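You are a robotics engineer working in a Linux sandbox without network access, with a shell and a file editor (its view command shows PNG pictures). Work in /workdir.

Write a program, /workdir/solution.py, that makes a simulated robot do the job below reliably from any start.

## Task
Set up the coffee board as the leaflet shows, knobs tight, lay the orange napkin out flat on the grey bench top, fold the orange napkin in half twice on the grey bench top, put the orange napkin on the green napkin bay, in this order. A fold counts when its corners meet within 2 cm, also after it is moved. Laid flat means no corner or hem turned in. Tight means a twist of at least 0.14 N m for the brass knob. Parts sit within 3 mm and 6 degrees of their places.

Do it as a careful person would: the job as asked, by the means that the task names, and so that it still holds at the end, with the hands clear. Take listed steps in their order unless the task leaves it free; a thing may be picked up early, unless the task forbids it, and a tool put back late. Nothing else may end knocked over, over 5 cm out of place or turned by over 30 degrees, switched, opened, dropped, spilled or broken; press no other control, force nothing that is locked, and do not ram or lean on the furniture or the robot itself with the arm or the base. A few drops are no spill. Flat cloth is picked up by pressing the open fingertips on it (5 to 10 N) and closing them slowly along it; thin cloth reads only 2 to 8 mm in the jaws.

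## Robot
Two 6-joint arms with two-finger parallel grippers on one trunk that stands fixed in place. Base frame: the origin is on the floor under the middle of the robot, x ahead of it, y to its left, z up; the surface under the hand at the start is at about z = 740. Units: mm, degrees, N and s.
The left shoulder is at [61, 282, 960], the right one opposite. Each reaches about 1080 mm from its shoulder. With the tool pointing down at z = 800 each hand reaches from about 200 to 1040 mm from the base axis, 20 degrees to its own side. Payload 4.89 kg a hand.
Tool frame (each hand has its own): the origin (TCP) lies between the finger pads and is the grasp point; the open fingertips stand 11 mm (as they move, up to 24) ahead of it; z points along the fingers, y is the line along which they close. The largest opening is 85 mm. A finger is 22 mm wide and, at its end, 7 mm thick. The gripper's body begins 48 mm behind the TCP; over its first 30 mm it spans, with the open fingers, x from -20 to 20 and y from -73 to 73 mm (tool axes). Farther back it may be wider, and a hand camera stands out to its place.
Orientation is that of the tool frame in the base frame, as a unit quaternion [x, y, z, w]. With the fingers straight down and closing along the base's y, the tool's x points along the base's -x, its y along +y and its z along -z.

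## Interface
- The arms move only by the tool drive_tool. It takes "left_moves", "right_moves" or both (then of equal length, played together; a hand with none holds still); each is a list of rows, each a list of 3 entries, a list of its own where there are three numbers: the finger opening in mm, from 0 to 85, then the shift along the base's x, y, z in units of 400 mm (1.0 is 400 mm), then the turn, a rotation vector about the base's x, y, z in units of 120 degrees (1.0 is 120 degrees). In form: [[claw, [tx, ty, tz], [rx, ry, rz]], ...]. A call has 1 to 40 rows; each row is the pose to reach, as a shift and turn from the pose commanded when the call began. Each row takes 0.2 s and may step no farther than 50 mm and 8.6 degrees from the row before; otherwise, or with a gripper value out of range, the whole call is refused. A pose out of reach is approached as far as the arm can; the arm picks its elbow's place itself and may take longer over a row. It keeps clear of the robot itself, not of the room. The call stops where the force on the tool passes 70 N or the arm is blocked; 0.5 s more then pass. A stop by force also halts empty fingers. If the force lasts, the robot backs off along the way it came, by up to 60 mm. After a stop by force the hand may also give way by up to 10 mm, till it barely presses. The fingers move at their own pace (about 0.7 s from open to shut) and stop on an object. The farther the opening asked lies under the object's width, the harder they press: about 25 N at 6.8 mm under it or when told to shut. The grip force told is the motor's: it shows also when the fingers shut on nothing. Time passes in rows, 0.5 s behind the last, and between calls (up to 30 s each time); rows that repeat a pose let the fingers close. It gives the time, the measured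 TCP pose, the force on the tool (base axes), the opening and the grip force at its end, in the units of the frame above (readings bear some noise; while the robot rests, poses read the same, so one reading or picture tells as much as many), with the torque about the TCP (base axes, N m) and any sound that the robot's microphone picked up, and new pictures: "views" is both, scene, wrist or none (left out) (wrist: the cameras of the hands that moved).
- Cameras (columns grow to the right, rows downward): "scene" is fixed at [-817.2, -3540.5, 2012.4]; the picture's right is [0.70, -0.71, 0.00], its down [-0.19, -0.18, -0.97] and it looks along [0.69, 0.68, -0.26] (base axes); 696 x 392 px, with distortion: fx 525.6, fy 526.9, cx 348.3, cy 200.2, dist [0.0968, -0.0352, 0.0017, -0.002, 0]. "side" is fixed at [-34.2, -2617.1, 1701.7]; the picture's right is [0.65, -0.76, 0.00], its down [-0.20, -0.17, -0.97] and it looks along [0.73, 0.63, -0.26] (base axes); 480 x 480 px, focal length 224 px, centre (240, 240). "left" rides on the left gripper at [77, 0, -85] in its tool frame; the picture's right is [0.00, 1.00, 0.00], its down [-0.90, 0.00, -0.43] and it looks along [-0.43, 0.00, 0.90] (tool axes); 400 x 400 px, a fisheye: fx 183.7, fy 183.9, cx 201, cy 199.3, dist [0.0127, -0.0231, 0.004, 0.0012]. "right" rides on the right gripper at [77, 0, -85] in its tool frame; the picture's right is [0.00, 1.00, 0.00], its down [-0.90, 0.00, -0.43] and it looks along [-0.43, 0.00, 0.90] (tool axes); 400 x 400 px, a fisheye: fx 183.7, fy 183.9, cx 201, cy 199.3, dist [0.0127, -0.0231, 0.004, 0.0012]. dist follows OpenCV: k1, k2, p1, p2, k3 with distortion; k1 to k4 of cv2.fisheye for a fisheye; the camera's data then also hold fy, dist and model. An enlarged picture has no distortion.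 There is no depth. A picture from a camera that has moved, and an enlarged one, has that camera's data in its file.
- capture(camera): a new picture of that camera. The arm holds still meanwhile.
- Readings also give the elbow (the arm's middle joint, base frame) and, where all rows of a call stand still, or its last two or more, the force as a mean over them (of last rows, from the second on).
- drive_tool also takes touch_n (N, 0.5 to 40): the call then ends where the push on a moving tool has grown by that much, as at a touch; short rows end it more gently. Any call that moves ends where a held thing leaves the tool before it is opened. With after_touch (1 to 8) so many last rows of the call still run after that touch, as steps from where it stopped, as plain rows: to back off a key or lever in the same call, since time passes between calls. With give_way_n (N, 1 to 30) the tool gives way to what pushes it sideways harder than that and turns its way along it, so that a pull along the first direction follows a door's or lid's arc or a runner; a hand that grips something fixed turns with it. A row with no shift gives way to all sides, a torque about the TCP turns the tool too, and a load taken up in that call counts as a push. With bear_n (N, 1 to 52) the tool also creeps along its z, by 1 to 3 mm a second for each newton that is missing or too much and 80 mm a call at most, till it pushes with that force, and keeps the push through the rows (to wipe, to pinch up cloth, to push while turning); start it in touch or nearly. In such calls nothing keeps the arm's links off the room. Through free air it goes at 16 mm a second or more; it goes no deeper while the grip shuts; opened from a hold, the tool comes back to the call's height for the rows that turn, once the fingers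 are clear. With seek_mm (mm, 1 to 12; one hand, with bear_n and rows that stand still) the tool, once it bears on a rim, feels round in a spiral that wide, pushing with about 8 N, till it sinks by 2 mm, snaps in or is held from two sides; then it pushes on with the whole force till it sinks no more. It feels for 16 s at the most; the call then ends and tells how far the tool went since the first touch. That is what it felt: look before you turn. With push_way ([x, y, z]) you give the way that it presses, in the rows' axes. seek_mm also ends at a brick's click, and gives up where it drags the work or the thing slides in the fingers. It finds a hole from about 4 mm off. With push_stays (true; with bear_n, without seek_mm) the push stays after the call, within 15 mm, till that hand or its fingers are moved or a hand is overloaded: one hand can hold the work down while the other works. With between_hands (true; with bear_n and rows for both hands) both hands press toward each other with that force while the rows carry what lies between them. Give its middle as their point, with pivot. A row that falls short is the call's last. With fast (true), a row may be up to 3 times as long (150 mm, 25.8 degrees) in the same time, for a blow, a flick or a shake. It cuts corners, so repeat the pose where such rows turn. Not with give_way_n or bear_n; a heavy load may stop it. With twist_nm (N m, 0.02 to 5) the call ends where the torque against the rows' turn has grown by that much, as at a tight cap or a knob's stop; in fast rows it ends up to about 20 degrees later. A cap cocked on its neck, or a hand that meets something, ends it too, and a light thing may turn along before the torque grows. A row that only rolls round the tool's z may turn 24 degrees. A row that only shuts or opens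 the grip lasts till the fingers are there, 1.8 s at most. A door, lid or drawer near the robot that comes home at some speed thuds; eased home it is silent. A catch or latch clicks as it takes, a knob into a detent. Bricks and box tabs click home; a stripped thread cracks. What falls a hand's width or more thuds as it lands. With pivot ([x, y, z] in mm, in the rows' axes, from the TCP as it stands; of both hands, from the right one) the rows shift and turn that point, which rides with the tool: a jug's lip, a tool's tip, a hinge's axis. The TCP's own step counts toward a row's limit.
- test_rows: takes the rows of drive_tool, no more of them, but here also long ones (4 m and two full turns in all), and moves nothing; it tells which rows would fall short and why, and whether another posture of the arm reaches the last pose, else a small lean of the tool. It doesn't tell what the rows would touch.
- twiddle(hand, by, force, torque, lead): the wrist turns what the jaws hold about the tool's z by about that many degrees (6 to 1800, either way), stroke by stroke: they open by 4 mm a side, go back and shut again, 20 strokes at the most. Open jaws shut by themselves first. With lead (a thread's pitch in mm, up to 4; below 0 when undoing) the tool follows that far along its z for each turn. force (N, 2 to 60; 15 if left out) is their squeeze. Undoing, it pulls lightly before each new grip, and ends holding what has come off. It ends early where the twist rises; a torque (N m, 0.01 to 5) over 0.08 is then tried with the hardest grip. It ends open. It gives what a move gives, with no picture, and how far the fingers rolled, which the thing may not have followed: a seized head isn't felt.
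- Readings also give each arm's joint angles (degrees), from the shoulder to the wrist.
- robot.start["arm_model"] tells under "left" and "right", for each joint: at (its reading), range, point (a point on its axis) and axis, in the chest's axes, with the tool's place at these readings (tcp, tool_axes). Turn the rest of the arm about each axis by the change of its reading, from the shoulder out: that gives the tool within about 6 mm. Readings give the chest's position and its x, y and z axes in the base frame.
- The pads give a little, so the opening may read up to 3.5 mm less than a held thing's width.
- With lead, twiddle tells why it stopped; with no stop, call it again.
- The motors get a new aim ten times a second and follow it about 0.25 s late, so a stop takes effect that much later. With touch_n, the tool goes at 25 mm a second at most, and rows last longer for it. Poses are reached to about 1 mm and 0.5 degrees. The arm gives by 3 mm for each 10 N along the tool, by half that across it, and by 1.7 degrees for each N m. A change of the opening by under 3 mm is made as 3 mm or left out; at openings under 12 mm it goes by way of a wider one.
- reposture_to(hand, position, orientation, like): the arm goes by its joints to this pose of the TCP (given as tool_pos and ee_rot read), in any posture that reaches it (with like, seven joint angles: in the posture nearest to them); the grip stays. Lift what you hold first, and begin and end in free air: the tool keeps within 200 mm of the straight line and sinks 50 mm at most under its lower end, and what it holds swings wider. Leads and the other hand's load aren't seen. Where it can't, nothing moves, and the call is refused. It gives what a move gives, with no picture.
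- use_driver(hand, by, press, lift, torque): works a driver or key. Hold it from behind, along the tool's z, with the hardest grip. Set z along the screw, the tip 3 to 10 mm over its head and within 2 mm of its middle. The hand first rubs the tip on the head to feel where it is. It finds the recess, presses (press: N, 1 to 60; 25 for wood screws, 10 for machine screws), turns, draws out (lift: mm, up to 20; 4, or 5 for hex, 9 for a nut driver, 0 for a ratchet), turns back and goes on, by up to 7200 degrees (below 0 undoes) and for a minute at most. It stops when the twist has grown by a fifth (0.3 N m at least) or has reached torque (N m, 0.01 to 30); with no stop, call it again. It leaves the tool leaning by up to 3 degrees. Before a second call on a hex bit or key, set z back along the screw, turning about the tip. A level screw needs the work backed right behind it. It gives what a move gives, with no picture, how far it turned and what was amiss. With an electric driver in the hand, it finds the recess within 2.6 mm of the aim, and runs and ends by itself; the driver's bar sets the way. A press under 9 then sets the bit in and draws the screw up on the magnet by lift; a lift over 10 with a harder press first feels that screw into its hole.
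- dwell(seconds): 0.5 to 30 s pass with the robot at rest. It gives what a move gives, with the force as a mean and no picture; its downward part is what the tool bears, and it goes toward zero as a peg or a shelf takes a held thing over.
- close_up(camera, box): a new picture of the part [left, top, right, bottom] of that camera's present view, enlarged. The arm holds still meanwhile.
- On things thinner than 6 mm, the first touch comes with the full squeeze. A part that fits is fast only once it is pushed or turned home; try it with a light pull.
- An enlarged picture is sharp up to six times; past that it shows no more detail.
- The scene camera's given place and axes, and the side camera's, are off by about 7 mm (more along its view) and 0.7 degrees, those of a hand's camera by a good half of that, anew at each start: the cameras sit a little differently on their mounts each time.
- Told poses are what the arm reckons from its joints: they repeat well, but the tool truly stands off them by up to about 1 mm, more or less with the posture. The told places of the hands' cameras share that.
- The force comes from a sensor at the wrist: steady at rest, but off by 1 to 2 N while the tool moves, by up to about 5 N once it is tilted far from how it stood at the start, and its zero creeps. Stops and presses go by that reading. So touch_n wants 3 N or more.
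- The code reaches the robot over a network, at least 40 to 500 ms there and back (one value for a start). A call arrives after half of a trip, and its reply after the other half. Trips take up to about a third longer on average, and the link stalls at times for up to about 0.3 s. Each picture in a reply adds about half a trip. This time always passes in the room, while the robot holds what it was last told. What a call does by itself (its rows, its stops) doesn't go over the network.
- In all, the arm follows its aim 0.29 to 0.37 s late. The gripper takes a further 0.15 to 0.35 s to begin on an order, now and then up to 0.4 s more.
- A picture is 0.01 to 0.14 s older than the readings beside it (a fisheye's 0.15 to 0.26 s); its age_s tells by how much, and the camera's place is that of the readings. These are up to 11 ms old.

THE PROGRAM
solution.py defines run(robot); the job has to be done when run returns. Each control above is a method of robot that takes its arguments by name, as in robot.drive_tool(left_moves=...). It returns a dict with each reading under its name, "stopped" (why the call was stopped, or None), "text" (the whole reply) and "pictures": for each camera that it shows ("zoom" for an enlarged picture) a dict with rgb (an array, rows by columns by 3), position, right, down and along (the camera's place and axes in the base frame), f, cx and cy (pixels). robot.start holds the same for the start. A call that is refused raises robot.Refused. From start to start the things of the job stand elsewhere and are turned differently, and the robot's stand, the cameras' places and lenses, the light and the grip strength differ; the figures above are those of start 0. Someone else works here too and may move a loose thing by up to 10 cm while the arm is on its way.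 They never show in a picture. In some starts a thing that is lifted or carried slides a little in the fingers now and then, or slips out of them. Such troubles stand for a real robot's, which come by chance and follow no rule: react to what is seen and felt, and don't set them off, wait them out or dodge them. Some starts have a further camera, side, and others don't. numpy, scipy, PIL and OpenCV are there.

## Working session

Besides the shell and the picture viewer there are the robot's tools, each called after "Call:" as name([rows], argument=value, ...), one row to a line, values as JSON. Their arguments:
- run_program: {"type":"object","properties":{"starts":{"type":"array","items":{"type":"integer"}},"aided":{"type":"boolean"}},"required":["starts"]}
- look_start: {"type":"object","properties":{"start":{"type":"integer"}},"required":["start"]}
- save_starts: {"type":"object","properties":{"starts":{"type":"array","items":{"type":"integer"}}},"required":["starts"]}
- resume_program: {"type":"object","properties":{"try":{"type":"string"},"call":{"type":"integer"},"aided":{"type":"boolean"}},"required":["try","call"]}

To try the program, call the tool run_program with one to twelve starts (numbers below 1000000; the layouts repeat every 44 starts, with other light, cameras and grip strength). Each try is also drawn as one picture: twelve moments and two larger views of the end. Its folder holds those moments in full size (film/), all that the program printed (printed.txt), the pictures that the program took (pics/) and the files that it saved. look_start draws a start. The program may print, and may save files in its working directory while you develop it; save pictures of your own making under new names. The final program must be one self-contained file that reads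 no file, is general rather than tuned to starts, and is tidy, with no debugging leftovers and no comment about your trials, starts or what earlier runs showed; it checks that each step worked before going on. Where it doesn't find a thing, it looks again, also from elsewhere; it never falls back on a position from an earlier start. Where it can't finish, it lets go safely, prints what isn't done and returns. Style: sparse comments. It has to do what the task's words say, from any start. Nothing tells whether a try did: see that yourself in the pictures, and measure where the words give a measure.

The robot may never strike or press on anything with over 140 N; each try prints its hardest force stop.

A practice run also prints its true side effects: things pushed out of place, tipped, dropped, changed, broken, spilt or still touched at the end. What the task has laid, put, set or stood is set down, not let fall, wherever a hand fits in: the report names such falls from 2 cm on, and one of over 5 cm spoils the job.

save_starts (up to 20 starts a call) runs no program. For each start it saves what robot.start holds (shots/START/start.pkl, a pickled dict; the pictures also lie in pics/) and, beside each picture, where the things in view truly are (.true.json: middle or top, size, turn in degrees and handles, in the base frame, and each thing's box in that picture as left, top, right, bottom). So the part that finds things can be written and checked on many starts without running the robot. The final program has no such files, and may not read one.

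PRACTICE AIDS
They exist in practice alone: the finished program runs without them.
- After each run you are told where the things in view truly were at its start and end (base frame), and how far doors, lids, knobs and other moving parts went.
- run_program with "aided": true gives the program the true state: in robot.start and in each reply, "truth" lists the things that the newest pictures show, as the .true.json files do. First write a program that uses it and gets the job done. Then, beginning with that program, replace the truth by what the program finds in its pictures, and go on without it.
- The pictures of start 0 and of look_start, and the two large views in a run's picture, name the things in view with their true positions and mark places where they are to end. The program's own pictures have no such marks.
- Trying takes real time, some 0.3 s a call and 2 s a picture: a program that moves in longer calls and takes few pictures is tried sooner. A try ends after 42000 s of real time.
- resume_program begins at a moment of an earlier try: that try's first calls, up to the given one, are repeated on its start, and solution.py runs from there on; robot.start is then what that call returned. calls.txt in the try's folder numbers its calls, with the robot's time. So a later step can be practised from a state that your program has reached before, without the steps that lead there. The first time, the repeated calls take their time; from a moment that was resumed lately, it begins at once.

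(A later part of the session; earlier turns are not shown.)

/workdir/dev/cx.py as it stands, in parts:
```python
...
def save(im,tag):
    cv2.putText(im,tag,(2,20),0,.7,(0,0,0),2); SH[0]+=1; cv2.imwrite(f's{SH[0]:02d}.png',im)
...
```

```bash
cd /workdir; cat dev/ns.py; for s in 113 119 120 121 123 125 126 127 128 129 131 132; do echo == $s; grep -E "GAPE|DONE|FLAT|TROUBLE|trouble|CRASH|clings|SHORT" runs/074_start$s/log.txt | cut -c1-170; done
```

```text
import sys,re,glob
# short napkin story per start
for d in sys.argv[1:]:
    t=open(d+'/log.txt').read(); k=t.find('BOARD DONE')
    if k<0: print(d[5:],'no board'); continue
    out=[]
    for l in t[k:].split('\n'):
        m=re.match(r's(\d+) t(\d+) c\d+ (\w+)( \d)? sh (\S+).*sq \[(\d+),(\d+)\]( \| open (\S+))?',l)
        if m:
            if m[3]=='look': out.append(f'{m[1]}:{(m[9] or m[5])[1:]}'+(f'/{m[6]}/{m[7]}' if float(m[5])>.85 else ''))
            elif m[3]=='bay': out.append('BAY '+' '.join(re.findall(r'SPREAD \d+ xy \d+',l)))
            elif m[3]=='folds': out.append(f'[F{m[4].strip()} s{m[1]} t{m[2]} '+' '.join(re.findall(r'=\d+|SPREAD \d+',l))+']')
        elif l.startswith('  pull'): out.append('p')
        elif l.startswith('  taut'): out.append('R')
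        elif l.startswith(('BOARD','FLAT','NAPKIN','TROUBLE','CRASH','holder',' trouble')): out.append('{'+re.sub(r' +',' ',l.replace(' trouble ','').replace('the ',''))[:60]+'}')
    o=[]
    for x in out:
        if len(o)>1 and x==o[-2] and x[0]=='{': continue
        o.append(x)
    print(d[5:],' '.join(o)[:1500])
== 113
DONE survey 88.3
 trouble a move was stopped: stopped in row 7 (right hand): the held thing left the tool; the commanded pose is now the measured one 59.2 [ 532.6 -301.2  822.7] [{'name':
DONE set_up_board 864.3
BOARD DONE 864.3 c346
DONE clear_bench 895.5
   clings left 0.22
   clings left 0.41
   clings left 0.26
   clings right 0.19
   clings left 0.41
   clings left 0.85
 trouble a move was stopped: stopped in row 11 (right hand): the held thing left the tool; the commanded pose is now the measured one
   clings left 0.22
   clings left 0.52
   clings left 0.81
 trouble a move was stopped: stopped in row 8 (right hand): the held thing left the tool; the commanded pose is now the measured one
   clings left 0.22
   clings left 0.37
   clings left 0.81
 trouble a move was stopped: stopped in row 8 (right hand): the held thing left the tool; the commanded pose is now the measured one
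   clings left 0.22
   clings left 0.41
   clings left 0.81
 trouble a move was stopped: stopped in row 7 (right hand): the held thing left the tool; the commanded pose is now the measured one
   clings left 0.22
   clings left 0.37
   clings left 0.85
 trouble a move was stopped: stopped in row 9 (right hand): the held thing left the tool; the commanded pose is now the measured one
   clings left 0.22
   clings left 0.41
   clings left 0.81
 trouble a move was stopped: stopped in row 8 (right hand): the held thing left the tool; the commanded pose is now the measured one
   clings left 0.22
   clings left 0.41
   clings left 0.81
 trouble a move was stopped: stopped in row 8 (right hand): the held thing left the tool; the commanded pose is now the measured one
   clings left 0.22
   clings left 0.37
   clings left 0.81
 trouble a move was stopped: stopped in row 7 (right hand): the held thing left the tool; the commanded pose is now the measured one
   clings left 0.22
   clings left 0.37
   clings left 0.81
 trouble a move was stopped: stopped in row 12 (right hand): the held thing left the tool; the commanded pose is now the measured one
   clings left 0.22
   clings left 0.37
   clings left 0.81
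 trouble a move was stopped: stopped in row 9 (right hand): the held thing left the tool; the commanded pose is now the measured one
   clings left 0.22
   clings left 0.33
   clings left 0.81
 trouble a move was stopped: stopped in row 8 (right hand): the held thing left the tool; the commanded pose is now the measured one
   clings left 0.22
   clings left 0.37
   clings left 0.81
 trouble a move was stopped: stopped in row 9 (right hand): the held thing left the tool; the commanded pose is now the measured one
   clings left 0.22
   clings left 0.33
   clings left 0.85
   clings left 0.22
   clings left 0.33
   clings left 0.74
   clings right 0.07
 trouble a move was stopped: stopped in row 15 (right hand): the held thing left the tool; the commanded pose is now the measured one
   clings left 0.04
   clings left 0.44
   clings left 0.96
   clings right 0.11
 trouble a move was stopped: stopped in row 7 (right hand): the held thing left the tool; the commanded pose is now the measured one
   clings left 0.07
   clings left 0.48
   clings left 0.67
   clings right 0.37
   clings right 0.59
 trouble a move was stopped: stopped in row 7 (right hand): the held thing left the tool; the commanded pose is now the measured one
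   clings left 0.19
   clings left 0.22
   clings right 0.04
   clings left 0.22
   clings left 0.33
   clings left 0.78
   clings right 0.26
 trouble a move was stopped: stopped in row 11 (right hand): the held thing left the tool; the commanded pose is now the measured one
   clings left 0.3
   clings right 0.04
   clings left 0.7
   clings left 0.96
 trouble a move was stopped: stopped in row 11 (right hand): the held thing left the tool; the commanded pose is now the measured one
   clings left 0.26
   clings right 0.04
   clings left 0.67
   clings left 0.96
 trouble a move was stopped: stopped in row 8 (right hand): the held thing left the tool; the commanded pose is now the measured one
   clings left 0.3
   clings right 0.04
   clings left 0.59
   clings left 0.96
 trouble a move was stopped: stopped in row 9 (right hand): the held thing left the tool; the commanded pose is now the measured one
   clings left 0.3
   clings right 0.07
   clings left 0.67
   clings left 0.96
 trouble a move was stopped: stopped in row 9 (right hand): the held thing left the tool; the commanded pose is now the measured one
   clings left 0.3
   clings right 0.04
   clings left 0.67
   clings left 0.96
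   clings right 0.04
 trouble a move was stopped: stopped in row 7 (right hand): the held thing left the tool; the commanded pose is now the measured one
   clings left 0.3
   clings right 0.04
   clings left 0.63
   clings left 0.96
 trouble a move was stopped: stopped in row 10 (right hand): the held thing left the tool; the commanded pose is now the measured one
   clings left 0.3
   clings right 0.04
   clings left 0.63
   clings left 0.96
 trouble a move was stopped: stopped in row 8 (right hand): the held thing left the tool; the commanded pose is now the measured one
   clings left 0.3
   clings right 0.04
   clings left 0.67
   clings left 1.0
   clings right 0.04
 trouble a move was stopped: stopped in row 9 (right hand): the held thing left the tool; the commanded pose is now the measured one
   clings left 0.3
   clings right 0.04
   clings left 0.63
   clings left 0.96
   clings right 0.04
   clings left 0.3
   clings right 0.04
   clings left 0.41
   clings left 0.96
   clings left 0.22
   clings right 0.07
   clings left 0.44
   clings left 0.96
   clings right 0.11
   clings left 0.3
   clings right 0.04
   clings left 0.15
   clings right 0.11
   clings left 0.04
   clings left 0.22
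   clings right 0.15
FLAT 2425.4
   clings left 0.15
   clings right 0.11
   clings left 0.11
   clings right 0.11
   clings left 0.19
   clings right 0.11
   GAPE 45 5.2 SPREAD 18 xy 18 [[-4,0,1],[-6,-9,4],[6,5,3],[4,5,9]][600,-3] top 16
   clings left 0.04
   GAPE 135 10.1 SPREAD 16 xy 15 [[-6,-3,11],[9,-6,14],[-1,5,16],[-1,4,19]][650,550] top 22
DONE fold_and_stow 2694.8
 trouble a move was stopped: stopped in row 7 (right hand): the held thing left the tool; the commanded pose is now the measured one
DONE tidy_up 2742.4
== 119
DONE survey 96.9
DONE set_up_board 876.8
BOARD DONE 876.8 c333
DONE clear_bench 884.7
   clings left 0.19
   clings left 0.63
   clings left 0.96
   clings left 0.52
   clings left 0.96
   clings left 0.7
   clings left 0.96
   clings right 0.26
   clings left 0.15
   clings left 0.44
   clings left 0.96
   clings right 0.15
 trouble a move was stopped: stopped in row 11 (right hand): the held thing left the tool; the commanded pose is now the measured one
   clings left 0.26
   clings left 0.3
   clings right 0.11
   clings left 0.33
   clings left 0.96
   clings right 0.11
   clings left 0.04
   clings left 0.63
   clings left 0.96
   clings right 0.11
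   clings left 0.04
   clings left 0.41
   clings left 0.96
   clings right 0.33
   clings right 0.96
   clings left 0.04
   clings left 0.3
   clings right 0.11
   clings left 0.89
   clings left 0.7
   clings right 0.89
   clings right 0.63
   clings left 0.15
   clings right 0.19
   clings left 0.33
   clings left 1.0
   clings right 0.11
   clings left 0.26
   clings right 0.3
FLAT 1618.5
   clings left 0.3
   clings right 0.15
   clings left 0.11
   clings right 0.11
   clings left 0.07
   clings right 0.07
   GAPE 45 9.2 SPREAD 28 xy 28 [[2,4,2],[-8,-16,3],[0,10,2],[6,4,1]][598,-2] top 14
   clings left 0.15
   GAPE 135 7.3 SPREAD 33 xy 33 [[-4,2,10],[19,-11,11],[-6,1,11],[-9,7,9]][647,551] top 22
DONE fold_and_stow 1909.2
DONE tidy_up 1912.7
== 120
DONE survey 108.0
 trouble a move was stopped: stopped in row 12 (right hand): the held thing left the tool; the commanded pose is now the measured one 14.0 [749.   23.6 935.9] [{'name': '
DONE set_up_board 1103.4
BOARD DONE 1103.4 c360
DONE clear_bench 1143.1
   clings left 0.3
   clings left 0.81
   clings left 0.96
   clings right 0.04
   clings left 0.78
   clings left 0.96
   clings right 0.04
   clings left 0.78
   clings left 0.96
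   clings right 0.11
   clings left 0.07
   clings left 0.63
   clings left 0.93
   clings right 0.11
   clings left 0.11
   clings left 0.07
   clings right 0.04
   clings left 0.56
   clings left 0.96
   clings right 0.11
   clings left 0.04
   clings left 0.78
   clings left 0.96
   clings right 0.11
   clings left 0.07
   clings left 0.56
   clings left 0.96
   clings right 0.11
   clings left 0.04
   clings left 0.33
   clings left 0.96
   clings right 0.11
   clings left 0.7
   clings left 0.56
   clings right 0.67
   clings right 0.44
   clings left 0.74
   clings left 0.96
   clings right 0.22
   clings left 0.15
   clings right 0.04
   clings left 0.67
   clings left 0.96
   clings right 0.19
 trouble a move was stopped: stopped in row 10 (right hand): the held thing left the tool; the commanded pose is now the measured one
   clings left 0.22
   clings left 0.48
   clings left 0.96
   clings right 0.11
   clings left 0.52
   clings left 0.93
   clings right 0.11
   clings left 0.04
   clings left 0.07
   clings left 0.37
   clings left 0.96
   clings right 0.22
   clings left 0.11
   clings left 0.33
   clings left 0.96
   clings right 0.04
   clings left 0.78
   clings left 0.7
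   clings right 0.74
   clings right 0.52
   clings left 0.74
   clings left 0.74
   clings right 0.11
   clings left 0.11
   clings right 0.04
   clings left 0.59
   clings left 0.96
   clings left 0.04
   clings left 0.63
   clings left 0.96
   clings left 0.04
   clings left 0.56
   clings left 0.96
   clings right 0.11
   clings left 0.04
   clings left 0.37
   clings left 0.96
   clings right 0.07
   clings left 0.04
   clings left 0.7
   clings left 0.93
   clings right 0.19
   clings left 0.07
   clings left 0.78
   clings left 0.96
   clings right 0.11
   clings left 0.07
   clings left 0.48
   clings left 0.96
CRASH capped
== 121
DONE survey 85.0
DONE set_up_board 900.0
BOARD DONE 900.0 c337
DONE clear_bench 909.8
   clings left 0.22
   clings left 0.52
   clings left 0.26
   clings left 0.33
   clings left 0.96
   clings left 0.52
   clings left 1.0
   clings right 0.22
   clings left 0.07
   clings left 0.63
   clings left 0.96
   clings right 0.11
   clings left 0.11
   clings right 0.07
   clings left 0.26
   clings left 0.22
   clings right 0.11
   clings left 0.89
   clings left 0.74
   clings right 0.89
   clings right 0.74
   clings left 0.11
   clings right 0.04
   clings left 0.11
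   clings right 0.07
FLAT 1336.0
   clings left 0.41
   clings left 1.0
   clings right 0.15
   clings left 0.26
   clings right 0.22
   clings left 0.11
   clings right 0.11
   clings left 0.11
   clings right 0.11
 trouble a corner of the napkin missed the pads
   clings left 0.11
   clings right 0.11
   clings left 0.04
   clings left 0.04
   clings left 0.33
   clings left 0.74
   clings right 0.15
   clings left 0.07
   clings right 0.04
   clings left 0.22
   clings right 0.11
   clings left 0.26
   clings right 0.11
   clings left 0.04
   GAPE 45 24.2 SPREAD 25 xy 25 [[-4,4,4],[7,-15,2],[-4,7,2],[0,4,3]][604,-132] top 20
   clings left 0.07
   clings left 0.41
   clings left 0.44
   clings right 0.41
   clings right 0.7
 trouble a move was stopped: stopped in row 9 (right hand): the held thing left the tool; the commanded pose is now the measured one
   clings left 0.26
   clings left 0.52
   clings left 1.0
   clings right 0.11
   clings left 0.04
   clings left 0.52
   clings left 0.96
   clings right 0.11
   clings left 0.11
   clings right 0.04
   clings left 0.22
   clings right 0.11
   clings left 0.89
   clings left 0.81
   clings right 0.89
   clings right 0.81
   clings left 0.04
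   clings left 0.26
   clings right 0.22
   clings left 0.22
   clings right 0.11
FLAT 2109.8
   clings left 0.19
   clings right 0.11
   clings left 0.11
   clings right 0.11
   clings left 0.11
   clings right 0.11
   clings left 0.3
   clings right 0.11
   clings left 0.3
   clings right 0.11
   clings left 0.3
   clings right 0.11
   clings left 0.04
   GAPE 45 7.2 SPREAD 7 xy 7 [[3,1,5],[1,-2,4],[-1,-3,2],[-4,3,5]][610,-130] top 14
   clings left 0.19
   GAPE 135 11.0 SPREAD 9 xy 8 [[3,2,12],[-2,-1,10],[-4,1,9],[3,-3,13]][653,384] top 22
DONE fold_and_stow 2461.7
DONE tidy_up 2465.8
== 123
DONE survey 96.7
DONE set_up_board 1012.8
BOARD DONE 1012.8 c359
DONE clear_bench 1050.4
   clings left 0.19
   clings right 0.07
   clings left 0.37
   clings left 0.89
   clings right 0.04
 trouble a move was stopped: stopped in row 8 (right hand): the held thing left the tool; the commanded pose is now the measured one
   clings left 0.26
   clings left 0.33
   clings left 1.0
 trouble a move was stopped: stopped in row 8 (right hand): the held thing left the tool; the commanded pose is now the measured one
   clings left 0.33
   clings left 0.96
   clings right 0.04
   clings left 0.41
   clings left 0.96
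   clings right 0.33
   clings right 0.96
   clings left 0.22
   clings right 0.04
   clings left 0.37
   clings left 1.0
   clings right 0.11
   clings left 0.07
   clings left 0.44
   clings left 0.96
   clings right 0.33
   clings right 0.96
 trouble a move was stopped: stopped in row 7 (right hand): the held thing left the tool; the commanded pose is now the measured one
   clings left 0.26
   clings right 0.04
   clings left 0.7
   clings left 1.0
   clings right 0.07
 trouble a move was stopped: stopped in row 7 (right hand): the held thing left the tool; the commanded pose is now the measured one
   clings left 0.11
   clings left 0.19
   clings right 0.11
   clings left 0.15
   clings right 0.11
   clings left 0.89
   clings left 0.67
   clings right 0.89
   clings right 0.78
   clings left 0.19
< truncated lines 493-529 >
... GAPE 135 9.1 SPREAD 9 xy 9 [[-5,-2,9],[3,2,12],[1,-1,13],[0,1,16]][667,481] top 27
DONE fold_and_stow 2489.7
DONE tidy_up 2524.8
== 125
DONE survey 166.6
DONE set_up_board 983.5
BOARD DONE 983.5 c404
DONE clear_bench 1016.1
   clings left 0.07
   clings left 0.3
   clings right 0.04
   clings left 0.26
   clings right 0.04
   clings left 0.44
   clings left 1.0
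   clings right 0.07
   clings left 0.07
   clings left 0.33
   clings left 1.0
   clings right 0.04
   clings left 0.11
   clings left 0.11
   clings right 0.07
   clings left 0.15
   clings right 0.11
   clings left 0.11
   clings right 0.04
   clings left 0.15
   clings right 0.11
FLAT 1301.5
   clings left 0.11
   clings right 0.07
   clings left 0.11
   clings right 0.11
 trouble a corner of the napkin missed the pads
   clings left 0.3
   clings right 0.15
   clings left 0.11
   clings right 0.11
   clings left 0.22
   clings right 0.11
 trouble a corner of the napkin missed the pads
   clings left 0.22
   clings right 0.15
   clings left 0.11
   clings right 0.11
   clings left 0.15
   clings right 0.11
   clings left 0.11
   clings right 0.04
   GAPE 45 4.4 SPREAD 8 xy 7 [[0,2,4],[-1,-4,1],[2,0,3],[-1,2,3]][655,12] top 17
   clings left 0.04
   GAPE 135 6.6 SPREAD 5 xy 3 [[2,0,13],[-2,1,9],[0,0,11],[0,0,12]][688,564] top 21
DONE fold_and_stow 1755.1
DONE tidy_up 1785.9
== 126
DONE survey 92.0
DONE set_up_board 1101.2
BOARD DONE 1101.2 c446
DONE clear_bench 1136.6
   clings right 0.04
   clings left 0.52
   clings left 0.44
   clings right 0.04
   clings right 0.04
   clings left 0.44
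   clings left 0.74
   clings right 0.33
   clings right 0.89
   clings left 0.33
   clings left 0.22
   clings right 0.04
   clings left 0.59
   clings left 1.0
   clings right 0.04
   clings left 0.04
   clings right 0.04
   clings left 0.48
   clings left 0.96
   clings right 0.04
   clings left 0.04
   clings left 0.74
   clings left 0.63
   clings right 0.67
   clings right 0.63
   clings left 0.04
   clings right 0.04
   clings left 0.56
   clings left 0.96
   clings right 0.11
   clings left 0.04
   clings right 0.04
   clings left 0.52
   clings left 0.96
   clings right 0.11
   clings left 0.11
   clings left 0.33
   clings left 0.96
   clings right 0.11
   clings left 0.07
   clings left 0.22
   clings right 0.11
FLAT 1774.8
   clings left 0.26
   clings right 0.11
   clings left 0.11
   clings right 0.11
   clings left 0.15
   clings right 0.07
   clings right 0.04
   GAPE 45 0.9 SPREAD 7 xy 7 [[-1,1,3],[1,-4,1],[-1,-1,1],[0,3,2]][608,-99] top 16
   clings left 0.11
   GAPE 135 40.0 PAIRS [21,47,35]=62 [-15,-3,0]=15 top 61
   clings left 0.41
   clings left 0.59
   clings left 0.41
   clings left 0.56
   clings left 0.74
   clings left 0.78
   clings left 0.52
   clings left 0.15
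   clings right 0.26
   clings left 0.37
   clings left 0.93
 trouble a move was stopped: stopped in row 9 (right hand): the held thing left the tool; the commanded pose is now the measured one
   clings left 0.52
   clings left 0.96
   clings right 0.11
 trouble a move was stopped: stopped in row 11 (right hand): the held thing left the tool; the commanded pose is now the measured one
   clings left 0.11
   clings right 0.07
   clings left 0.56
   clings left 0.96
   clings right 0.11
 trouble a move was stopped: stopped in row 9 (right hand): the held thing left the tool; the commanded pose is now the measured one
   clings left 0.22
   clings left 0.3
   clings right 0.11
   clings left 0.33
   clings left 0.96
   clings right 0.07
   clings right 0.04
   clings left 0.15
   clings right 0.11
   clings left 0.41
   clings left 1.0
   clings right 0.11
   clings right 0.04
   clings left 0.33
   clings left 0.96
   clings right 0.04
   clings left 0.33
   clings left 1.0
   clings right 0.07
   clings right 0.04
   clings left 0.22
   clings right 0.11
   clings left 0.26
   clings right 0.11
   clings left 0.26
   clings right 0.11
   clings left 0.26
   clings right 0.11
   clings left 0.26
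   clings right 0.11
   clings left 0.41
   clings left 0.96
   clings right 0.11
   clings left 0.04
   clings right 0.04
   clings left 0.26
   clings left 0.67
CRASH capped
== 127
DONE survey 109.4
DONE set_up_board 1030.8
BOARD DONE 1030.8 c374
DONE clear_bench 1069.2
   clings left 0.11
   clings left 0.3
   clings right 0.11
   clings left 0.41
   clings left 0.96
   clings left 0.41
   clings left 0.96
   clings left 0.26
   clings right 0.11
   clings left 0.11
   clings right 0.11
   clings left 0.33
   clings left 0.96
   clings right 0.22
   clings left 0.11
   clings right 0.04
   clings left 0.3
   clings right 0.11
FLAT 1424.0
   clings left 0.15
   clings right 0.11
   clings left 0.11
   clings right 0.11
   clings left 0.19
   clings right 0.07
   GAPE 45 6.4 SPREAD 8 xy 8 [[-1,-4,1],[-1,2,3],[4,2,3],[-1,0,2]][601,44] top 15
   clings left 0.11
   GAPE 135 6.6 SPREAD 6 xy 5 [[-2,0,9],[2,-3,12],[2,2,11],[-2,0,10]][648,589] top 21
DONE fold_and_stow 1745.7
DONE tidy_up 1781.4
== 128
DONE survey 95.4
DONE set_up_board 1010.0
BOARD DONE 1010.0 c418
DONE clear_bench 1042.9
   clings left 0.3
   clings left 0.15
   clings left 0.07
   clings left 0.3
   clings right 0.33
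   clings right 0.96
   clings left 0.33
   clings left 0.81
   clings right 0.15
   clings left 0.07
   clings left 0.41
   clings left 0.96
   clings right 0.11
   clings left 0.04
   clings left 0.33
   clings left 0.96
   clings right 0.11
   clings left 0.04
   clings left 0.78
   clings left 0.7
   clings right 0.89
   clings right 0.59
   clings left 0.04
   clings left 0.37
   clings left 0.96
   clings right 0.19
   clings left 0.11
   clings right 0.04
   clings left 0.52
   clings left 0.96
   clings right 0.15
   clings left 0.22
   clings right 0.11
   clings left 0.93
   clings left 0.85
   clings right 0.96
   clings right 0.85
   clings left 0.11
   clings right 0.04
   clings left 0.44
   clings left 0.96
   clings right 0.22
   clings left 0.07
   clings right 0.04
   clings left 0.3
   clings right 0.11
FLAT 1725.5
   clings left 0.37
   clings left 0.96
   clings right 0.15
   clings left 0.11
   clings right 0.04
   clings left 0.04
   clings right 0.07
   clings left 0.07
   clings right 0.11
   GAPE 45 27.2 SPREAD 24 xy 24 [[-1,13,2],[0,-11,5],[-1,-8,1],[1,6,2]][596,-2] top 27
   clings right 0.04
   clings left 0.33
   clings left 0.7
   clings right 0.07
   clings right 0.04
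   clings left 0.3
   clings right 0.11
   clings left 0.41
   clings left 0.85
   clings right 0.04
 trouble a move was stopped: stopped in row 19 (right hand): the held thing left the tool; the commanded pose is now the measured one
   clings right 0.04
   clings left 0.37
   clings left 0.96
 trouble a move was stopped: stopped in row 12 (right hand): the held thing left the tool; the commanded pose is now the measured one
   clings left 0.52
   clings left 0.96
   clings right 0.19
 trouble a move was stopped: stopped in row 9 (right hand): the held thing left the tool; the commanded pose is now the measured one
   clings left 0.11
   clings left 0.41
   clings left 0.96
   clings right 0.33
   clings right 0.96
   clings left 0.22
   clings left 0.59
   clings left 0.96
   clings right 0.3
   clings left 0.19
   clings right 0.04
   clings left 0.22
   clings right 0.11
   clings left 0.89
   clings left 0.78
   clings right 0.89
   clings right 0.7
   clings left 0.04
   clings left 0.11
   clings right 0.22
   clings left 0.22
   clings right 0.11
   clings left 0.26
   clings right 0.15
FLAT 2591.9
   clings left 0.11
   clings right 0.22
   clings left 0.11
   clings right 0.11
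   clings left 0.04
   clings left 0.15
   clings right 0.15
   GAPE 45 13.0 SPREAD 10 xy 8 [[3,4,6],[0,-1,5],[-3,-2,1],[-1,-2,10]][605,16] top 14
   clings left 0.11
   GAPE 135 12.6 SPREAD 12 xy 6 [[-2,3,15],[0,-1,14],[-2,-2,9],[4,-1,19]][666,551] top 27
DONE fold_and_stow 2874.7
DONE tidy_up 2906.0
== 129
DONE survey 109.2
DONE set_up_board 1053.0
BOARD DONE 1053.0 c404
DONE clear_bench 1089.2
   clings left 0.56
   clings left 0.74
 trouble a move was stopped: stopped in row 8 (right hand): the held thing left the tool; the commanded pose is now the measured one
   clings left 0.52
   clings left 0.56
   clings right 0.33
   clings right 0.7
   clings left 0.33
   clings left 0.19
   clings left 0.67
   clings left 0.96
   clings left 0.52
   clings left 0.96
   clings right 0.33
   clings right 0.93
 trouble a move was stopped: stopped in row 9 (right hand): the held thing left the tool; the commanded pose is now the measured one
   clings left 0.22
   clings left 0.59
   clings left 0.96
   clings left 0.44
   clings left 0.96
   clings right 0.07
 trouble a move was stopped: stopped in row 9 (right hand): the held thing left the tool; the commanded pose is now the measured one
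   clings left 0.11
   clings left 0.15
   clings right 0.04
   clings left 0.89
   clings left 0.74
   clings right 0.85
   clings right 0.7
   clings left 0.07
   clings left 0.22
   clings right 0.11
   clings left 0.19
   clings right 0.04
   clings left 0.89
   clings left 0.7
   clings right 0.67
   clings right 0.67
   clings left 0.19
   clings right 0.11
   clings left 0.19
   clings right 0.11
   clings left 0.37
   clings left 0.96
   clings right 0.11
   clings left 0.04
   clings left 0.26
   clings right 0.07
   clings left 0.44
   clings left 0.96
   clings right 0.11
   clings left 0.15
   clings right 0.11
   clings left 0.89
   clings left 0.74
   clings right 0.89
   clings right 0.78
   clings left 0.07
   clings left 0.22
   clings left 0.11
   clings right 0.04
   clings left 0.63
   clings left 0.96
   clings right 0.11
   clings left 0.07
   clings left 0.48
   clings left 0.96
   clings left 0.04
   clings left 0.41
   clings left 0.96
   clings left 0.22
   clings right 0.04
   clings left 0.15
   clings right 0.11
   clings left 0.44
   clings left 0.96
   clings right 0.11
   clings left 0.41
   clings left 0.96
   clings right 0.11
   clings left 0.07
   clings left 0.15
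   clings left 0.22
   clings left 0.11
   clings right 0.11
   clings left 0.19
   clings right 0.11
   clings left 0.11
   clings left 0.22
   clings right 0.11
   clings left 0.52
   clings left 0.96
   clings right 0.07
   clings left 0.22
   clings right 0.11
   clings left 0.26
   clings right 0.11
   clings left 0.26
   clings right 0.11
   clings left 0.33
   clings left 0.96
   clings right 0.11
   clings left 0.04
   clings left 0.63
   clings left 0.96
   clings right 0.11
 trouble a move was stopped: stopped in row 9 (right hand): the held thing left the tool; the commanded pose is now the measured one
   clings left 0.15
   clings left 0.63
   clings left 0.96
   clings right 0.11
   clings left 0.22
   clings left 0.63
   clings left 0.96
CRASH capped
== 131
DONE survey 96.3
DONE set_up_board 954.2
BOARD DONE 954.2 c384
DONE clear_bench 963.7
   clings left 0.3
   clings right 0.22
   clings left 0.26
   clings right 0.11
   clings left 0.22
   clings right 0.11
   clings left 0.22
   clings right 0.04
   clings left 0.11
   clings right 0.11
   clings left 0.22
   clings right 0.11
   clings left 0.22
   clings right 0.11
FLAT 1120.4
   clings left 0.22
   clings right 0.11
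   clings left 0.22
   clings right 0.11
   clings left 0.15
   clings right 0.15
   GAPE 45 9.7 SPREAD 10 xy 9 [[-4,2,1],[-3,3,2],[3,-1,2],[3,-3,6]][610,-22] top 13
   clings left 0.07
   GAPE 135 15.5 SPREAD 14 xy 13 [[-6,-3,9],[-3,-2,11],[4,3,11],[5,3,15]][639,522] top 21
DONE fold_and_stow 1404.7
DONE tidy_up 1408.1
== 132
DONE survey 88.0
DONE set_up_board 923.0
BOARD DONE 923.0 c345
DONE clear_bench 958.2
   clings left 0.56
   clings left 0.78
 trouble a move was stopped: stopped in row 9 (right hand): the held thing left the tool; the commanded pose is now the measured one
   clings left 0.04
   clings left 0.44
   clings left 0.11
   clings right 0.33
   clings right 0.15
   clings left 0.26
   clings left 0.44
   clings left 0.89
 trouble a move was stopped: stopped in row 9 (right hand): the held thing left the tool; the commanded pose is now the measured one
   clings left 0.33
   clings left 0.96
   clings right 0.07
 trouble a move was stopped: stopped in row 13 (right hand): the held thing left the tool; the commanded pose is now the measured one
   clings left 0.04
   clings left 0.52
   clings left 0.89
   clings right 0.33
   clings right 0.96
   clings left 0.19
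   clings left 0.41
   clings left 0.96
   clings right 0.07
   clings left 0.04
   clings left 0.37
   clings left 0.89
   clings right 0.22
 trouble a move was stopped: stopped in row 8 (right hand): the held thing left the tool; the commanded pose is now the measured one
   clings left 0.26
   clings right 0.07
   clings left 0.41
   clings left 0.44
   clings right 0.33
   clings right 0.33
 trouble a move was stopped: stopped in row 9 (right hand): the held thing left the tool; the commanded pose is now the measured one
   clings left 0.22
   clings left 0.37
   clings left 0.96
   clings right 0.04
 trouble a move was stopped: stopped in row 10 (right hand): the held thing left the tool; the commanded pose is now the measured one
   clings left 0.04
   clings left 0.41
   clings left 0.96
   clings right 0.07
   clings left 0.3
   clings right 0.11
   clings left 0.33
   clings left 0.96
   clings left 0.11
   clings right 0.04
   clings left 0.3
   clings right 0.11
   clings left 0.93
   clings left 0.81
   clings right 0.89
   clings right 0.81
   clings left 0.11
   clings right 0.04
   clings left 0.26
   clings right 0.15
   clings left 0.22
   clings right 0.11
   clings left 0.22
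   clings right 0.11
   clings left 0.89
   clings left 0.81
   clings right 0.89
   clings right 0.78
   clings left 0.26
   clings right 0.11
   clings left 0.89
   clings left 0.81
   clings right 0.89
   clings right 0.78
   clings left 0.04
   clings left 0.11
   clings left 0.3
   clings right 0.15
   clings left 0.22
   clings right 0.11
   clings left 0.26
   clings right 0.22
   clings left 0.22
   clings right 0.11
   clings left 0.37
   clings left 1.0
   clings right 0.22
   clings left 0.15
   clings left 0.37
   clings left 0.96
   clings right 0.15
   clings left 0.11
   clings left 0.22
   clings right 0.11
FLAT 2422.3
   clings left 0.26
   clings right 0.11
   clings left 0.22
   clings right 0.11
   clings left 0.19
   clings right 0.11
   GAPE 45 19.1 SPREAD 19 xy 18 [[6,6,4],[-11,0,11],[2,-4,1],[3,0,1]][655,-114] top 25
   clings left 0.44
   clings left 0.07
   clings right 0.37
   clings right 0.22
   clings left 0.33
   clings right 0.52
   clings right 0.26
   clings left 0.41
   clings left 0.07
   clings left 0.07
   clings left 0.41
   clings left 0.7
 trouble a move was stopped: stopped in row 7 (right hand): the held thing left the tool; the commanded pose is now the measured one
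   clings left 0.41
   clings left 0.3
   clings right 0.33
   clings right 0.37
CRASH capped
```

```bash
cd /workdir && ls -d runs/06[6-9]_start119* runs/07[01]*; for d in runs/06[7-9]_start119 runs/07[01]*; do echo $d $(ls $d/pics | wc -l); grep -h clings $d/log.txt | head -5; done; ls runs/071_start119/pics | head -30; cat dev/sn2.py; cat src/b_view.py | sed -n 1,110p
```

```text
runs/066_start119
runs/067_start119
runs/068_start119
runs/069_start119
runs/070_start119
runs/071_start119
runs/067_start119 18
runs/068_start119 12
   clings left 0.44
   clings left 0.93
runs/069_start119 16
runs/070_start119 6
runs/071_start119 10
655_left.json
655_left.png
656_right.json
656_right.png
659_zoom.json
659_zoom.png
662_zoom.json
662_zoom.png
666_zoom.json
666_zoom.png
import traceback
def run(robot):
    b=resumed(robot); h=b.left; sc=Scene(b); sc.fronts=[421.]
    B=Place((695,393,740),-92); sc.things=[Thing(BOARD,B),Thing(FILTER,B*Place((92.5,48,136))),Thing(BRIDGE,B*Place((92.5,48,118))),Thing(GLASS,B*Place((158,-58,8))),Thing(MILK,B*Place((96,-58,8))),Thing(LID,B*Place((32,-58,42)))]
    sc.napkin=workplace(sc); _CAP[0]=b.now['time']+120
    try:
        h.claw=16; move({h:[(at(h.pos,1000),(0,0),85),(None,),(None,)]}); balance(picture(h)); b.right.white=h.white
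        sh=look(sc); sketch(sc,sh,'look')
    except Exception as e: log('TROUBLE',traceback.format_exc())
# ---------------------------------------------------------------- pictures

class View:
    """A hand camera's picture, with the camera's place corrected by the measured mount error."""

    def __init__(self, picture, hand):
        self.data, self.hand = picture, hand
        self.rgb = np.asarray(picture["rgb"], np.float32)
        self.told = np.column_stack([picture[k] for k in ("right", "down", "along")])
        self.focal = np.array([picture["f"], picture.get("fy", picture["f"])])
        self.middle = np.array([picture["cx"], picture["cy"]]) - 0.5
        self.lens = picture["dist"] if picture.get("model") == "fisheye" else None
        self.tool = (hand.pos, hand.rot, hand.width)
        self.mounted(hand.mount)

    def mounted(self, mount):
        self.eye = np.asarray(self.data["position"], float) + self.told @ mount[:3]
        self.axes = self.told @ Rot.from_rotvec(mount[3:], degrees=True).as_matrix()

    def bulge(self, angle):
        return 1 + sum(k * angle ** (2 * i + 2) for i, k in enumerate(self.lens))

    def project(self, points):
        local = (np.asarray(points, float) - self.eye) @ self.axes
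        if self.lens is None:
            flat = local[..., :2] / np.maximum(local[..., 2:], 1e-3)
        else:
            radius = norm(local[..., :2]) + 1e-9
            angle = np.minimum(np.arctan2(radius, local[..., 2]), 1.5)
            flat = local[..., :2] * (angle * self.bulge(angle) / radius)[..., None]
        return flat * self.focal + self.middle

    def rays(self, pixels):
        flat = (np.asarray(pixels, float) - self.middle) / self.focal
        depth = np.ones(flat.shape[:-1])
        if self.lens is not None:
            radius = angle = norm(flat) + 1e-9
            for _ in range(6):
                angle = radius / self.bulge(angle)
            flat, depth = flat * (np.sin(angle) / radius)[..., None], np.cos(angle)
        return unit(np.concatenate([flat, depth[..., None]], -1) @ self.axes.T)

    def lift(self, pixels, z):
        rays = self.rays(pixels)
        return self.eye + rays * ((z - self.eye[2]) / np.minimum(rays[..., 2], -1e-3))[..., None]

    def sample(self, pixels, image=None):
        grid = np.asarray(pixels, np.float32)
        flat = grid.reshape(grid.shape[0], -1, 2)
        image = self.rgb if image is None else image
        out = cv2.remap(image, flat[..., 0], flat[..., 1], cv2.INTER_LINEAR, borderMode=cv2.BORDER_REPLICATE)
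        return out.reshape(grid.shape[:-1] + image.shape[2:])

    def inside(self, pixels, margin=2):
        size = np.array(self.rgb.shape[1::-1])
        ok = ((pixels >= margin) & (pixels <= size - 1 - margin)).all(-1)
        return ok if self.lens is None else ok & (norm(pixels - self.middle) < 0.48 * size[0])

    def shows(self, points):
        """Whether points are in the picture and not behind the hand's own fingers."""
        pos, rot, opening = self.tool
        eye, local = (self.eye - pos) @ rot.as_matrix(), (points - pos) @ rot.as_matrix()
        seen = self.inside(self.project(points), 4)
        between = (np.abs(local) < (25, min(opening / 2 + 1, 9), 45)).all(-1)
        for x in (12, 0, -12):
            cut = eye + (local - eye) * ((eye[0] - x) / np.maximum(eye[0] - local[..., 0], 1e-3))[..., None]
            out, back = np.abs(cut[..., 1]) - opening / 2, tip(opening) - cut[..., 2]
            finger = (back > -2) & (out > -1.5 - np.maximum(back - 38, 0)) & (out < np.clip(back, 15, 36))
            seen &= between | (local[..., 0] > x) | ~(finger | (cut[..., 2] < -40))
        return seen

    def tones(self, points):
        """Lightness, redness and blueness as logarithms, against the bench's own colour."""
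        colour = np.log((self.sample(self.project(points)) / self.hand.white + 0.04) / 1.04)
        return np.stack([colour.mean(-1), colour[..., 0] - colour[..., 1], colour[..., 2] - colour[..., 1]], -1)


class Grid:
    """A level raster over the bench: rows run along x, columns along y."""

    def __init__(self, low, high, pitch):
        self.low, self.pitch = np.array(low[:2], float), pitch
        self.shape = tuple(np.ceil((np.array(high[:2]) - self.low) / pitch).astype(int) + 1)

    @classmethod
    def around(cls, centre, reach, pitch):
        return cls(np.array(centre[:2]) - reach, np.array(centre[:2]) + reach, pitch)

    def points(self, z):
        cells = np.stack(np.meshgrid(*map(np.arange, self.shape), indexing="ij"), -1)
        return self.place(cells, z)

    def place(self, cells, z):
        xy = self.low + np.asarray(cells, float) * self.pitch
        return np.concatenate([xy, np.full(xy.shape[:-1] + (1,), z)], -1)

    def cells(self, points):
        return (np.asarray(points, float)[..., :2] - self.low) / self.pitch

    def read(self, image, points, order=1):
        return ndimage.map_coordinates(image, np.moveaxis(self.cells(points), -1, 0), order=order, mode="nearest")


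TONES = {
    "wood": ((-1.3, 0.2), (0.05, 0.42), (-0.95, -0.28)),
    "green": ((-3.0, -0.7), (-0.9, -0.18), (-0.5, 0.0)),
    "brown": ((-3.0, -0.8), (0.28, 0.7), (-0.62, -0.15)),
    "brass": ((-2.6, 0.2), (0.0, 0.85), (-2.2, -0.66)),
    "gleam": ((-3.0, 0.4), (-0.02, 0.6), (-2.2, -0.35)),
    "red": ((-2.2, -0.2), (0.55, 1.8), (-0.42, 0.15)),
```

```bash
cd /workdir && ls runs/068_start119/pics; ls runs/066_start119/pics | awk -F_ '$1>560' | grep png | head -40 | tr '\n' ' '; echo; ls runs/074_start127/pics | grep png | wc -l; ls runs/074_start127/pics | grep png | tail -30 | tr '\n' ' '; cat runs/068_start119/pics/*left.json | head -30; sed -n 110,170p src/b_view.py
```

```text
637_left.json
637_left.png
638_right.json
638_right.png
640_left.json
640_left.png
642_left.json
642_left.png
644_left.json
644_left.png
646_right.json
646_right.png
563_zoom.png 564_zoom.png 576_zoom.png 577_zoom.png 587_zoom.png 588_zoom.png 599_left.png 600_zoom.png 606_zoom.png 607_zoom.png 626_zoom.png 636_zoom.png 643_zoom.png 644_zoom.png 646_zoom.png 647_zoom.png 649_zoom.png 650_zoom.png 652_zoom.png 653_zoom.png 664_zoom.png 665_zoom.png 667_zoom.png 668_zoom.png 670_zoom.png 671_zoom.png 673_zoom.png 674_zoom.png 688_zoom.png 689_zoom.png 702_zoom.png 703_zoom.png 705_zoom.png 706_zoom.png 708_zoom.png 709_zoom.png 711_zoom.png 712_zoom.png 714_zoom.png 715_zoom.png 
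204
608_zoom.png 609_zoom.png 618_left.png 619_right.png 620_zoom.png 621_zoom.png 628_left.png 629_right.png 630_zoom.png 631_zoom.png 644_zoom.png 645_zoom.png 654_left.png 655_right.png 656_zoom.png 657_zoom.png 668_zoom.png 671_left.png 672_zoom.png 678_left.png 679_right.png 680_zoom.png 681_zoom.png 699_zoom.png 710_zoom.png 712_zoom.png 715_zoom.png 721_zoom.png 722_right.png 728_zoom.png {"position": [605.2, 484.5, 909.3], "right": [-0.7051, 0.7091, -0.001], "down": [0.6399, 0.6369, 0.4299], "along": [0.3054, 0.3026, -0.9029], "f": 183.7, "cx": 201.0, "cy": 199.3, "fy": 183.9, "dist": [0.0127, -0.0231, 0.004, 0.0012], "model": "fisheye", "age_s": 0.208}{"position": [582.7, 537.8, 1083.9], "right": [-0.008, 1.0, -0.0014], "down": [0.903, 0.0078, 0.4296], "along": [0.4296, 0.0022, -0.903], "f": 183.7, "cx": 201.0, "cy": 199.3, "fy": 183.9, "dist": [0.0127, -0.0231, 0.004, 0.0012], "model": "fisheye", "age_s": 0.21}{"position": [529.4, 153.3, 1124.5], "right": [0.0002, 1.0, -0.0021], "down": [0.9026, 0.0007, 0.4305], "along": [0.4305, -0.002, -0.9026], "f": 183.7, "cx": 201.0, "cy": 199.3, "fy": 183.9, "dist": [0.0127, -0.0231, 0.004, 0.0012], "model": "fisheye", "age_s": 0.216}{"position": [579.1, 225.0, 1124.5], "right": [0.9379, 0.3468, 0.0007], "down": [0.3128, -0.8466, 0.4306], "along": [0.1499, -0.4037, -0.9025], "f": 183.7, "cx": 201.0, "cy": 199.3, "fy": 183.9, "dist": [0.0127, -0.0231, 0.004, 0.0012], "model": "fisheye", "age_s": 0.209}    "red": ((-2.2, -0.2), (0.55, 1.8), (-0.42, 0.15)),
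    "orange": ((-2.4, 0.3), (0.27, 1.3), (-1.1, -0.2)),
    "blue": ((-1.3, 0.0), (-0.7, -0.13), (0.04, 0.4)),
    "black": ((-3.3, -0.8), (-0.1, 0.22), (-0.2, 0.12)),
    "dark": ((-3.0, -0.45), (0.03, 0.7), (-0.62, 0.0)),
    "dim": ((-1.4, -0.35), (-0.1, 0.15), (-0.17, 0.08)),
    "pale": ((-0.5, 0.4), (-0.08, 0.1), (-0.1, 0.12)),
    "grey": ((-3.0, 0.6), (-0.12, 0.13), (-0.2, 0.15)),
    "plain": ((-1.3, 0.4), (-0.1, 0.13), (-0.2, 0.12)),
    "light": ((-0.9, 0.4), (-0.1, 0.4), (-0.95, 0.12)),
}


def likeness(tones, name):
    low, high = np.array(TONES[name]).T
    beyond = (np.maximum(low - tones, tones - high) / [0.3, 0.07, 0.07]).max(-1)
    if name == "gleam":  # yellower than the napkin
        beyond = np.maximum(beyond, (tones[..., 1] + tones[..., 2] + 0.15) / 0.07)
    return np.clip(1 - beyond, 0, 1)


def balance(view):
    """Takes the bench's colour from a wide picture."""
    points = Grid((520, -300), (950, 700), 6).points(BENCH)
    colours = view.sample(view.project(points))[view.shows(points)]
    view.hand.white = np.median(colours[colours.min(1) >= np.percentile(colours.min(1), 45)], 0)


def picture(hand):
    return View(hand.bot.call("capture", camera=hand.name)["pictures"][hand.name], hand)


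def close_up(hand, points):
    """An enlarged picture that takes in the given points."""
    start = hand.bot.robot.start
    first = start["pictures"][hand.name]
    carry = hand.rot * Rot.from_quat(start[hand.name + "_ee_rot"]).inv()
    data = dict(first, position=hand.pos + carry.apply(first["position"] - np.array(start[hand.name + "_tool_pos"])),
                **{k: carry.apply(first[k]) for k in ("right", "down", "along")})
    wide = View(data, hand)
    pixels = wide.project(np.reshape(points, (-1, 3)))
    centre, half = (pixels.min(0) + pixels.max(0)) / 2, max(np.ptp(pixels, axis=0).max() / 2 + 2, 16)
    box = np.clip(np.r_[centre - half, centre + half], 0, wide.rgb.shape[0]).round().astype(int)
    if min(box[2:] - box[:2]) < 12:
        raise Trouble("the place to look at is out of the camera's view")
    return View(hand.bot.call("close_up", camera=hand.name, box=box.tolist())["pictures"]["zoom"], hand)


def dots(xs, ys, z):
    return [(x, y, z) for x in xs for y in ys]


def ring(centre, radius, count=12):
    return np.asarray(centre, float) + radius * way(np.arange(count) * 360.0 / count)
```

```bash
cd /workdir && python3 -c "
from PIL import Image
fs=['068_start119/pics/642_left','068_start119/pics/644_left','068_start119/pics/646_right','074_start127/pics/618_left','074_start127/pics/619_right']
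m=Image.new('RGB',(1200,800))
for i,f in enumerate(fs): m.paste(Image.open('runs/'+f+'.png'),(400*(i%3),400*(i//3)))
m.save('dev/m.png')"; cat runs/068_start119/pics/646_right.json; sed -n 636,650p runs/068_start119/calls.txt | cut -c1-150; sed -n 1,140p src/a_core.py
```

```text
{"position": [528.1, -145.5, 1124.2], "right": [0.0051, 1.0, 0.0032], "down": [0.9045, -0.006, 0.4265], "along": [0.4265, 0.0007, -0.9045], "f": 183.7, "cx": 201.0, "cy": 199.3, "fy": 183.9, "dist": [0.0127, -0.0231, 0.004, 0.0012], "model": "fisheye", "age_s": 0.251}"""Sets up the coffee board, then flattens, folds and stows the napkin, by wrist cameras and touch."""
import itertools
import re

import cv2
import numpy as np
from scipy import ndimage
from scipy.spatial.transform import Rotation as Rot

UP = np.array([0.0, 0.0, 1.0])
DOWN = Rot.from_quat([0, 1, 0, 0])
BENCH = 740.0


class Trouble(Exception):
    """A step did not work, but may if it is tried again."""


class Lost(Exception):
    """The job cannot be finished."""


# ---------------------------------------------------------------- geometry

def norm(v):
    return np.linalg.norm(v, axis=-1)


def unit(v):
    v = np.asarray(v, float)
    return v / (norm(v)[..., None] + 1e-12)


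def wrap(angle, period=360.0):
    return (angle + period / 2) % period - period / 2


def heading(v):
    return np.degrees(np.arctan2(v[1], v[0]))


def way(angle):
    a = np.radians(angle)
    return np.stack([np.cos(a), np.sin(a), np.zeros_like(a)], -1)


def at(p, z):
    return np.array([p[0], p[1], z], float)


def spin(angle):
    return Rot.from_euler("z", angle, degrees=True)


def frame(yaw, tilt=0.0, roll=0.0):
    """Tool orientation: the camera faces yaw, and the fingers lean that way by tilt."""
    return spin(yaw) * Rot.from_euler("y", -tilt, degrees=True) * DOWN * spin(roll)


def turn_of(rot):
    """The yaw, tilt and roll of a leaning tool."""
    fingers = rot.apply(UP)
    turn = (heading(fingers), np.degrees(np.arccos(-fingers[2])))
    return *turn, heading((frame(*turn).inv() * rot).apply([1, 0, 0]))


# ---------------------------------------------------------------- arms

def tip(opening):
    """How far the fingertips stand ahead of the TCP."""
    return np.sqrt(57.15 ** 2 - (opening / 2 - 5) ** 2) - 32.2


class Hand:
    def __init__(self, bot, name):
        self.bot, self.name = bot, name
        self.side = 1 if name == "left" else -1
        model = bot.now["arm_model"][name]
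        point, axis = np.array(model["point"]), np.array(model["axis"])
        self.base = point[0] + np.array(bot.now["chest position"])
        flat = point - np.outer(point @ axis[1], axis[1])
        self.span = norm(flat[3] - flat[1]) + norm(flat[4] - flat[3])
        self.offset = abs((point[6] - point[0]) @ axis[1])
        self.link = abs((point[6] - point[5]) @ axis[5])
        self.length = abs((np.array(model["tcp"]) - point[5]) @ axis[6])
        self.turn = np.array([heading(self.rot.apply([-1, 0, 0])), 0.0, 0.0])
        self.claw = 85.0
        self.mount, self.white = np.zeros(6), None

    @property
    def pos(self):
        return np.array(self.bot.now[self.name + "_tool_pos"], float)

    @property
    def rot(self):
        return Rot.from_quat(self.bot.now[self.name + "_ee_rot"])

    @property
    def width(self):
        return self.bot.now[self.name + "_gripper_width"]

    @property
    def force(self):
        return np.array(self.bot.now[self.name + "_contact_force"], float)

    @property
    def other(self):
        return self.bot.right if self.side > 0 else self.bot.left

    def posture(self, pos, rot):
        """Reach to spare (mm), last joint's angle, wrist's side bend and the first wrist joint's place."""
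        x, _, z = rot.as_matrix().T
        wrist = pos - self.length * z - self.base
        swing = heading(wrist) + self.side * np.degrees(np.arcsin(min(1.0, self.offset / norm(wrist[:2]))))
        ahead, across = way(swing), way(swing + 90)
        link = unit(np.cross(z, across))
        joint = wrist - self.link * link
        stretch = np.hypot(joint @ ahead, joint[2])
        roll = np.degrees(np.arctan2(np.cross(-link, x) @ z, -link @ x))
        bend = np.degrees(np.arcsin(z @ across))
        return min(self.span - stretch, stretch - 230), roll, bend, self.base + joint - (joint @ across) * across

    def reaches(self, pos, turn, spare=6.0):
        slack, roll, bend, _ = self.posture(np.asarray(pos, float), frame(*turn))
        return slack > spare and abs(roll) < 170 and abs(bend) < 62

    def unwound(self, start, turn0, pos, turn):
        """The yaw to turn to, counted the way round that the last joint allows."""
        best = None
        for extra in (0, 360, -360):
            goal = np.array([turn0[0] + wrap(turn[0] - turn0[0]) + extra, turn[1], turn[2]])
            rolls = [self.posture(start + (pos - start) * s, frame(*(turn0 + (goal - turn0) * s)))[1]
                     for s in np.linspace(0, 1, 9)]
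            worst = np.abs(np.degrees(np.unwrap(np.radians(rolls)))).max()
            if best is None or worst < best[0] - 1:
                best = (worst, goal)
        return best[1]

    def plan(self, stops, step=48.0, rows=None):
        """Rows through the stops; a stop is (position, turn or None, opening or None)."""
```

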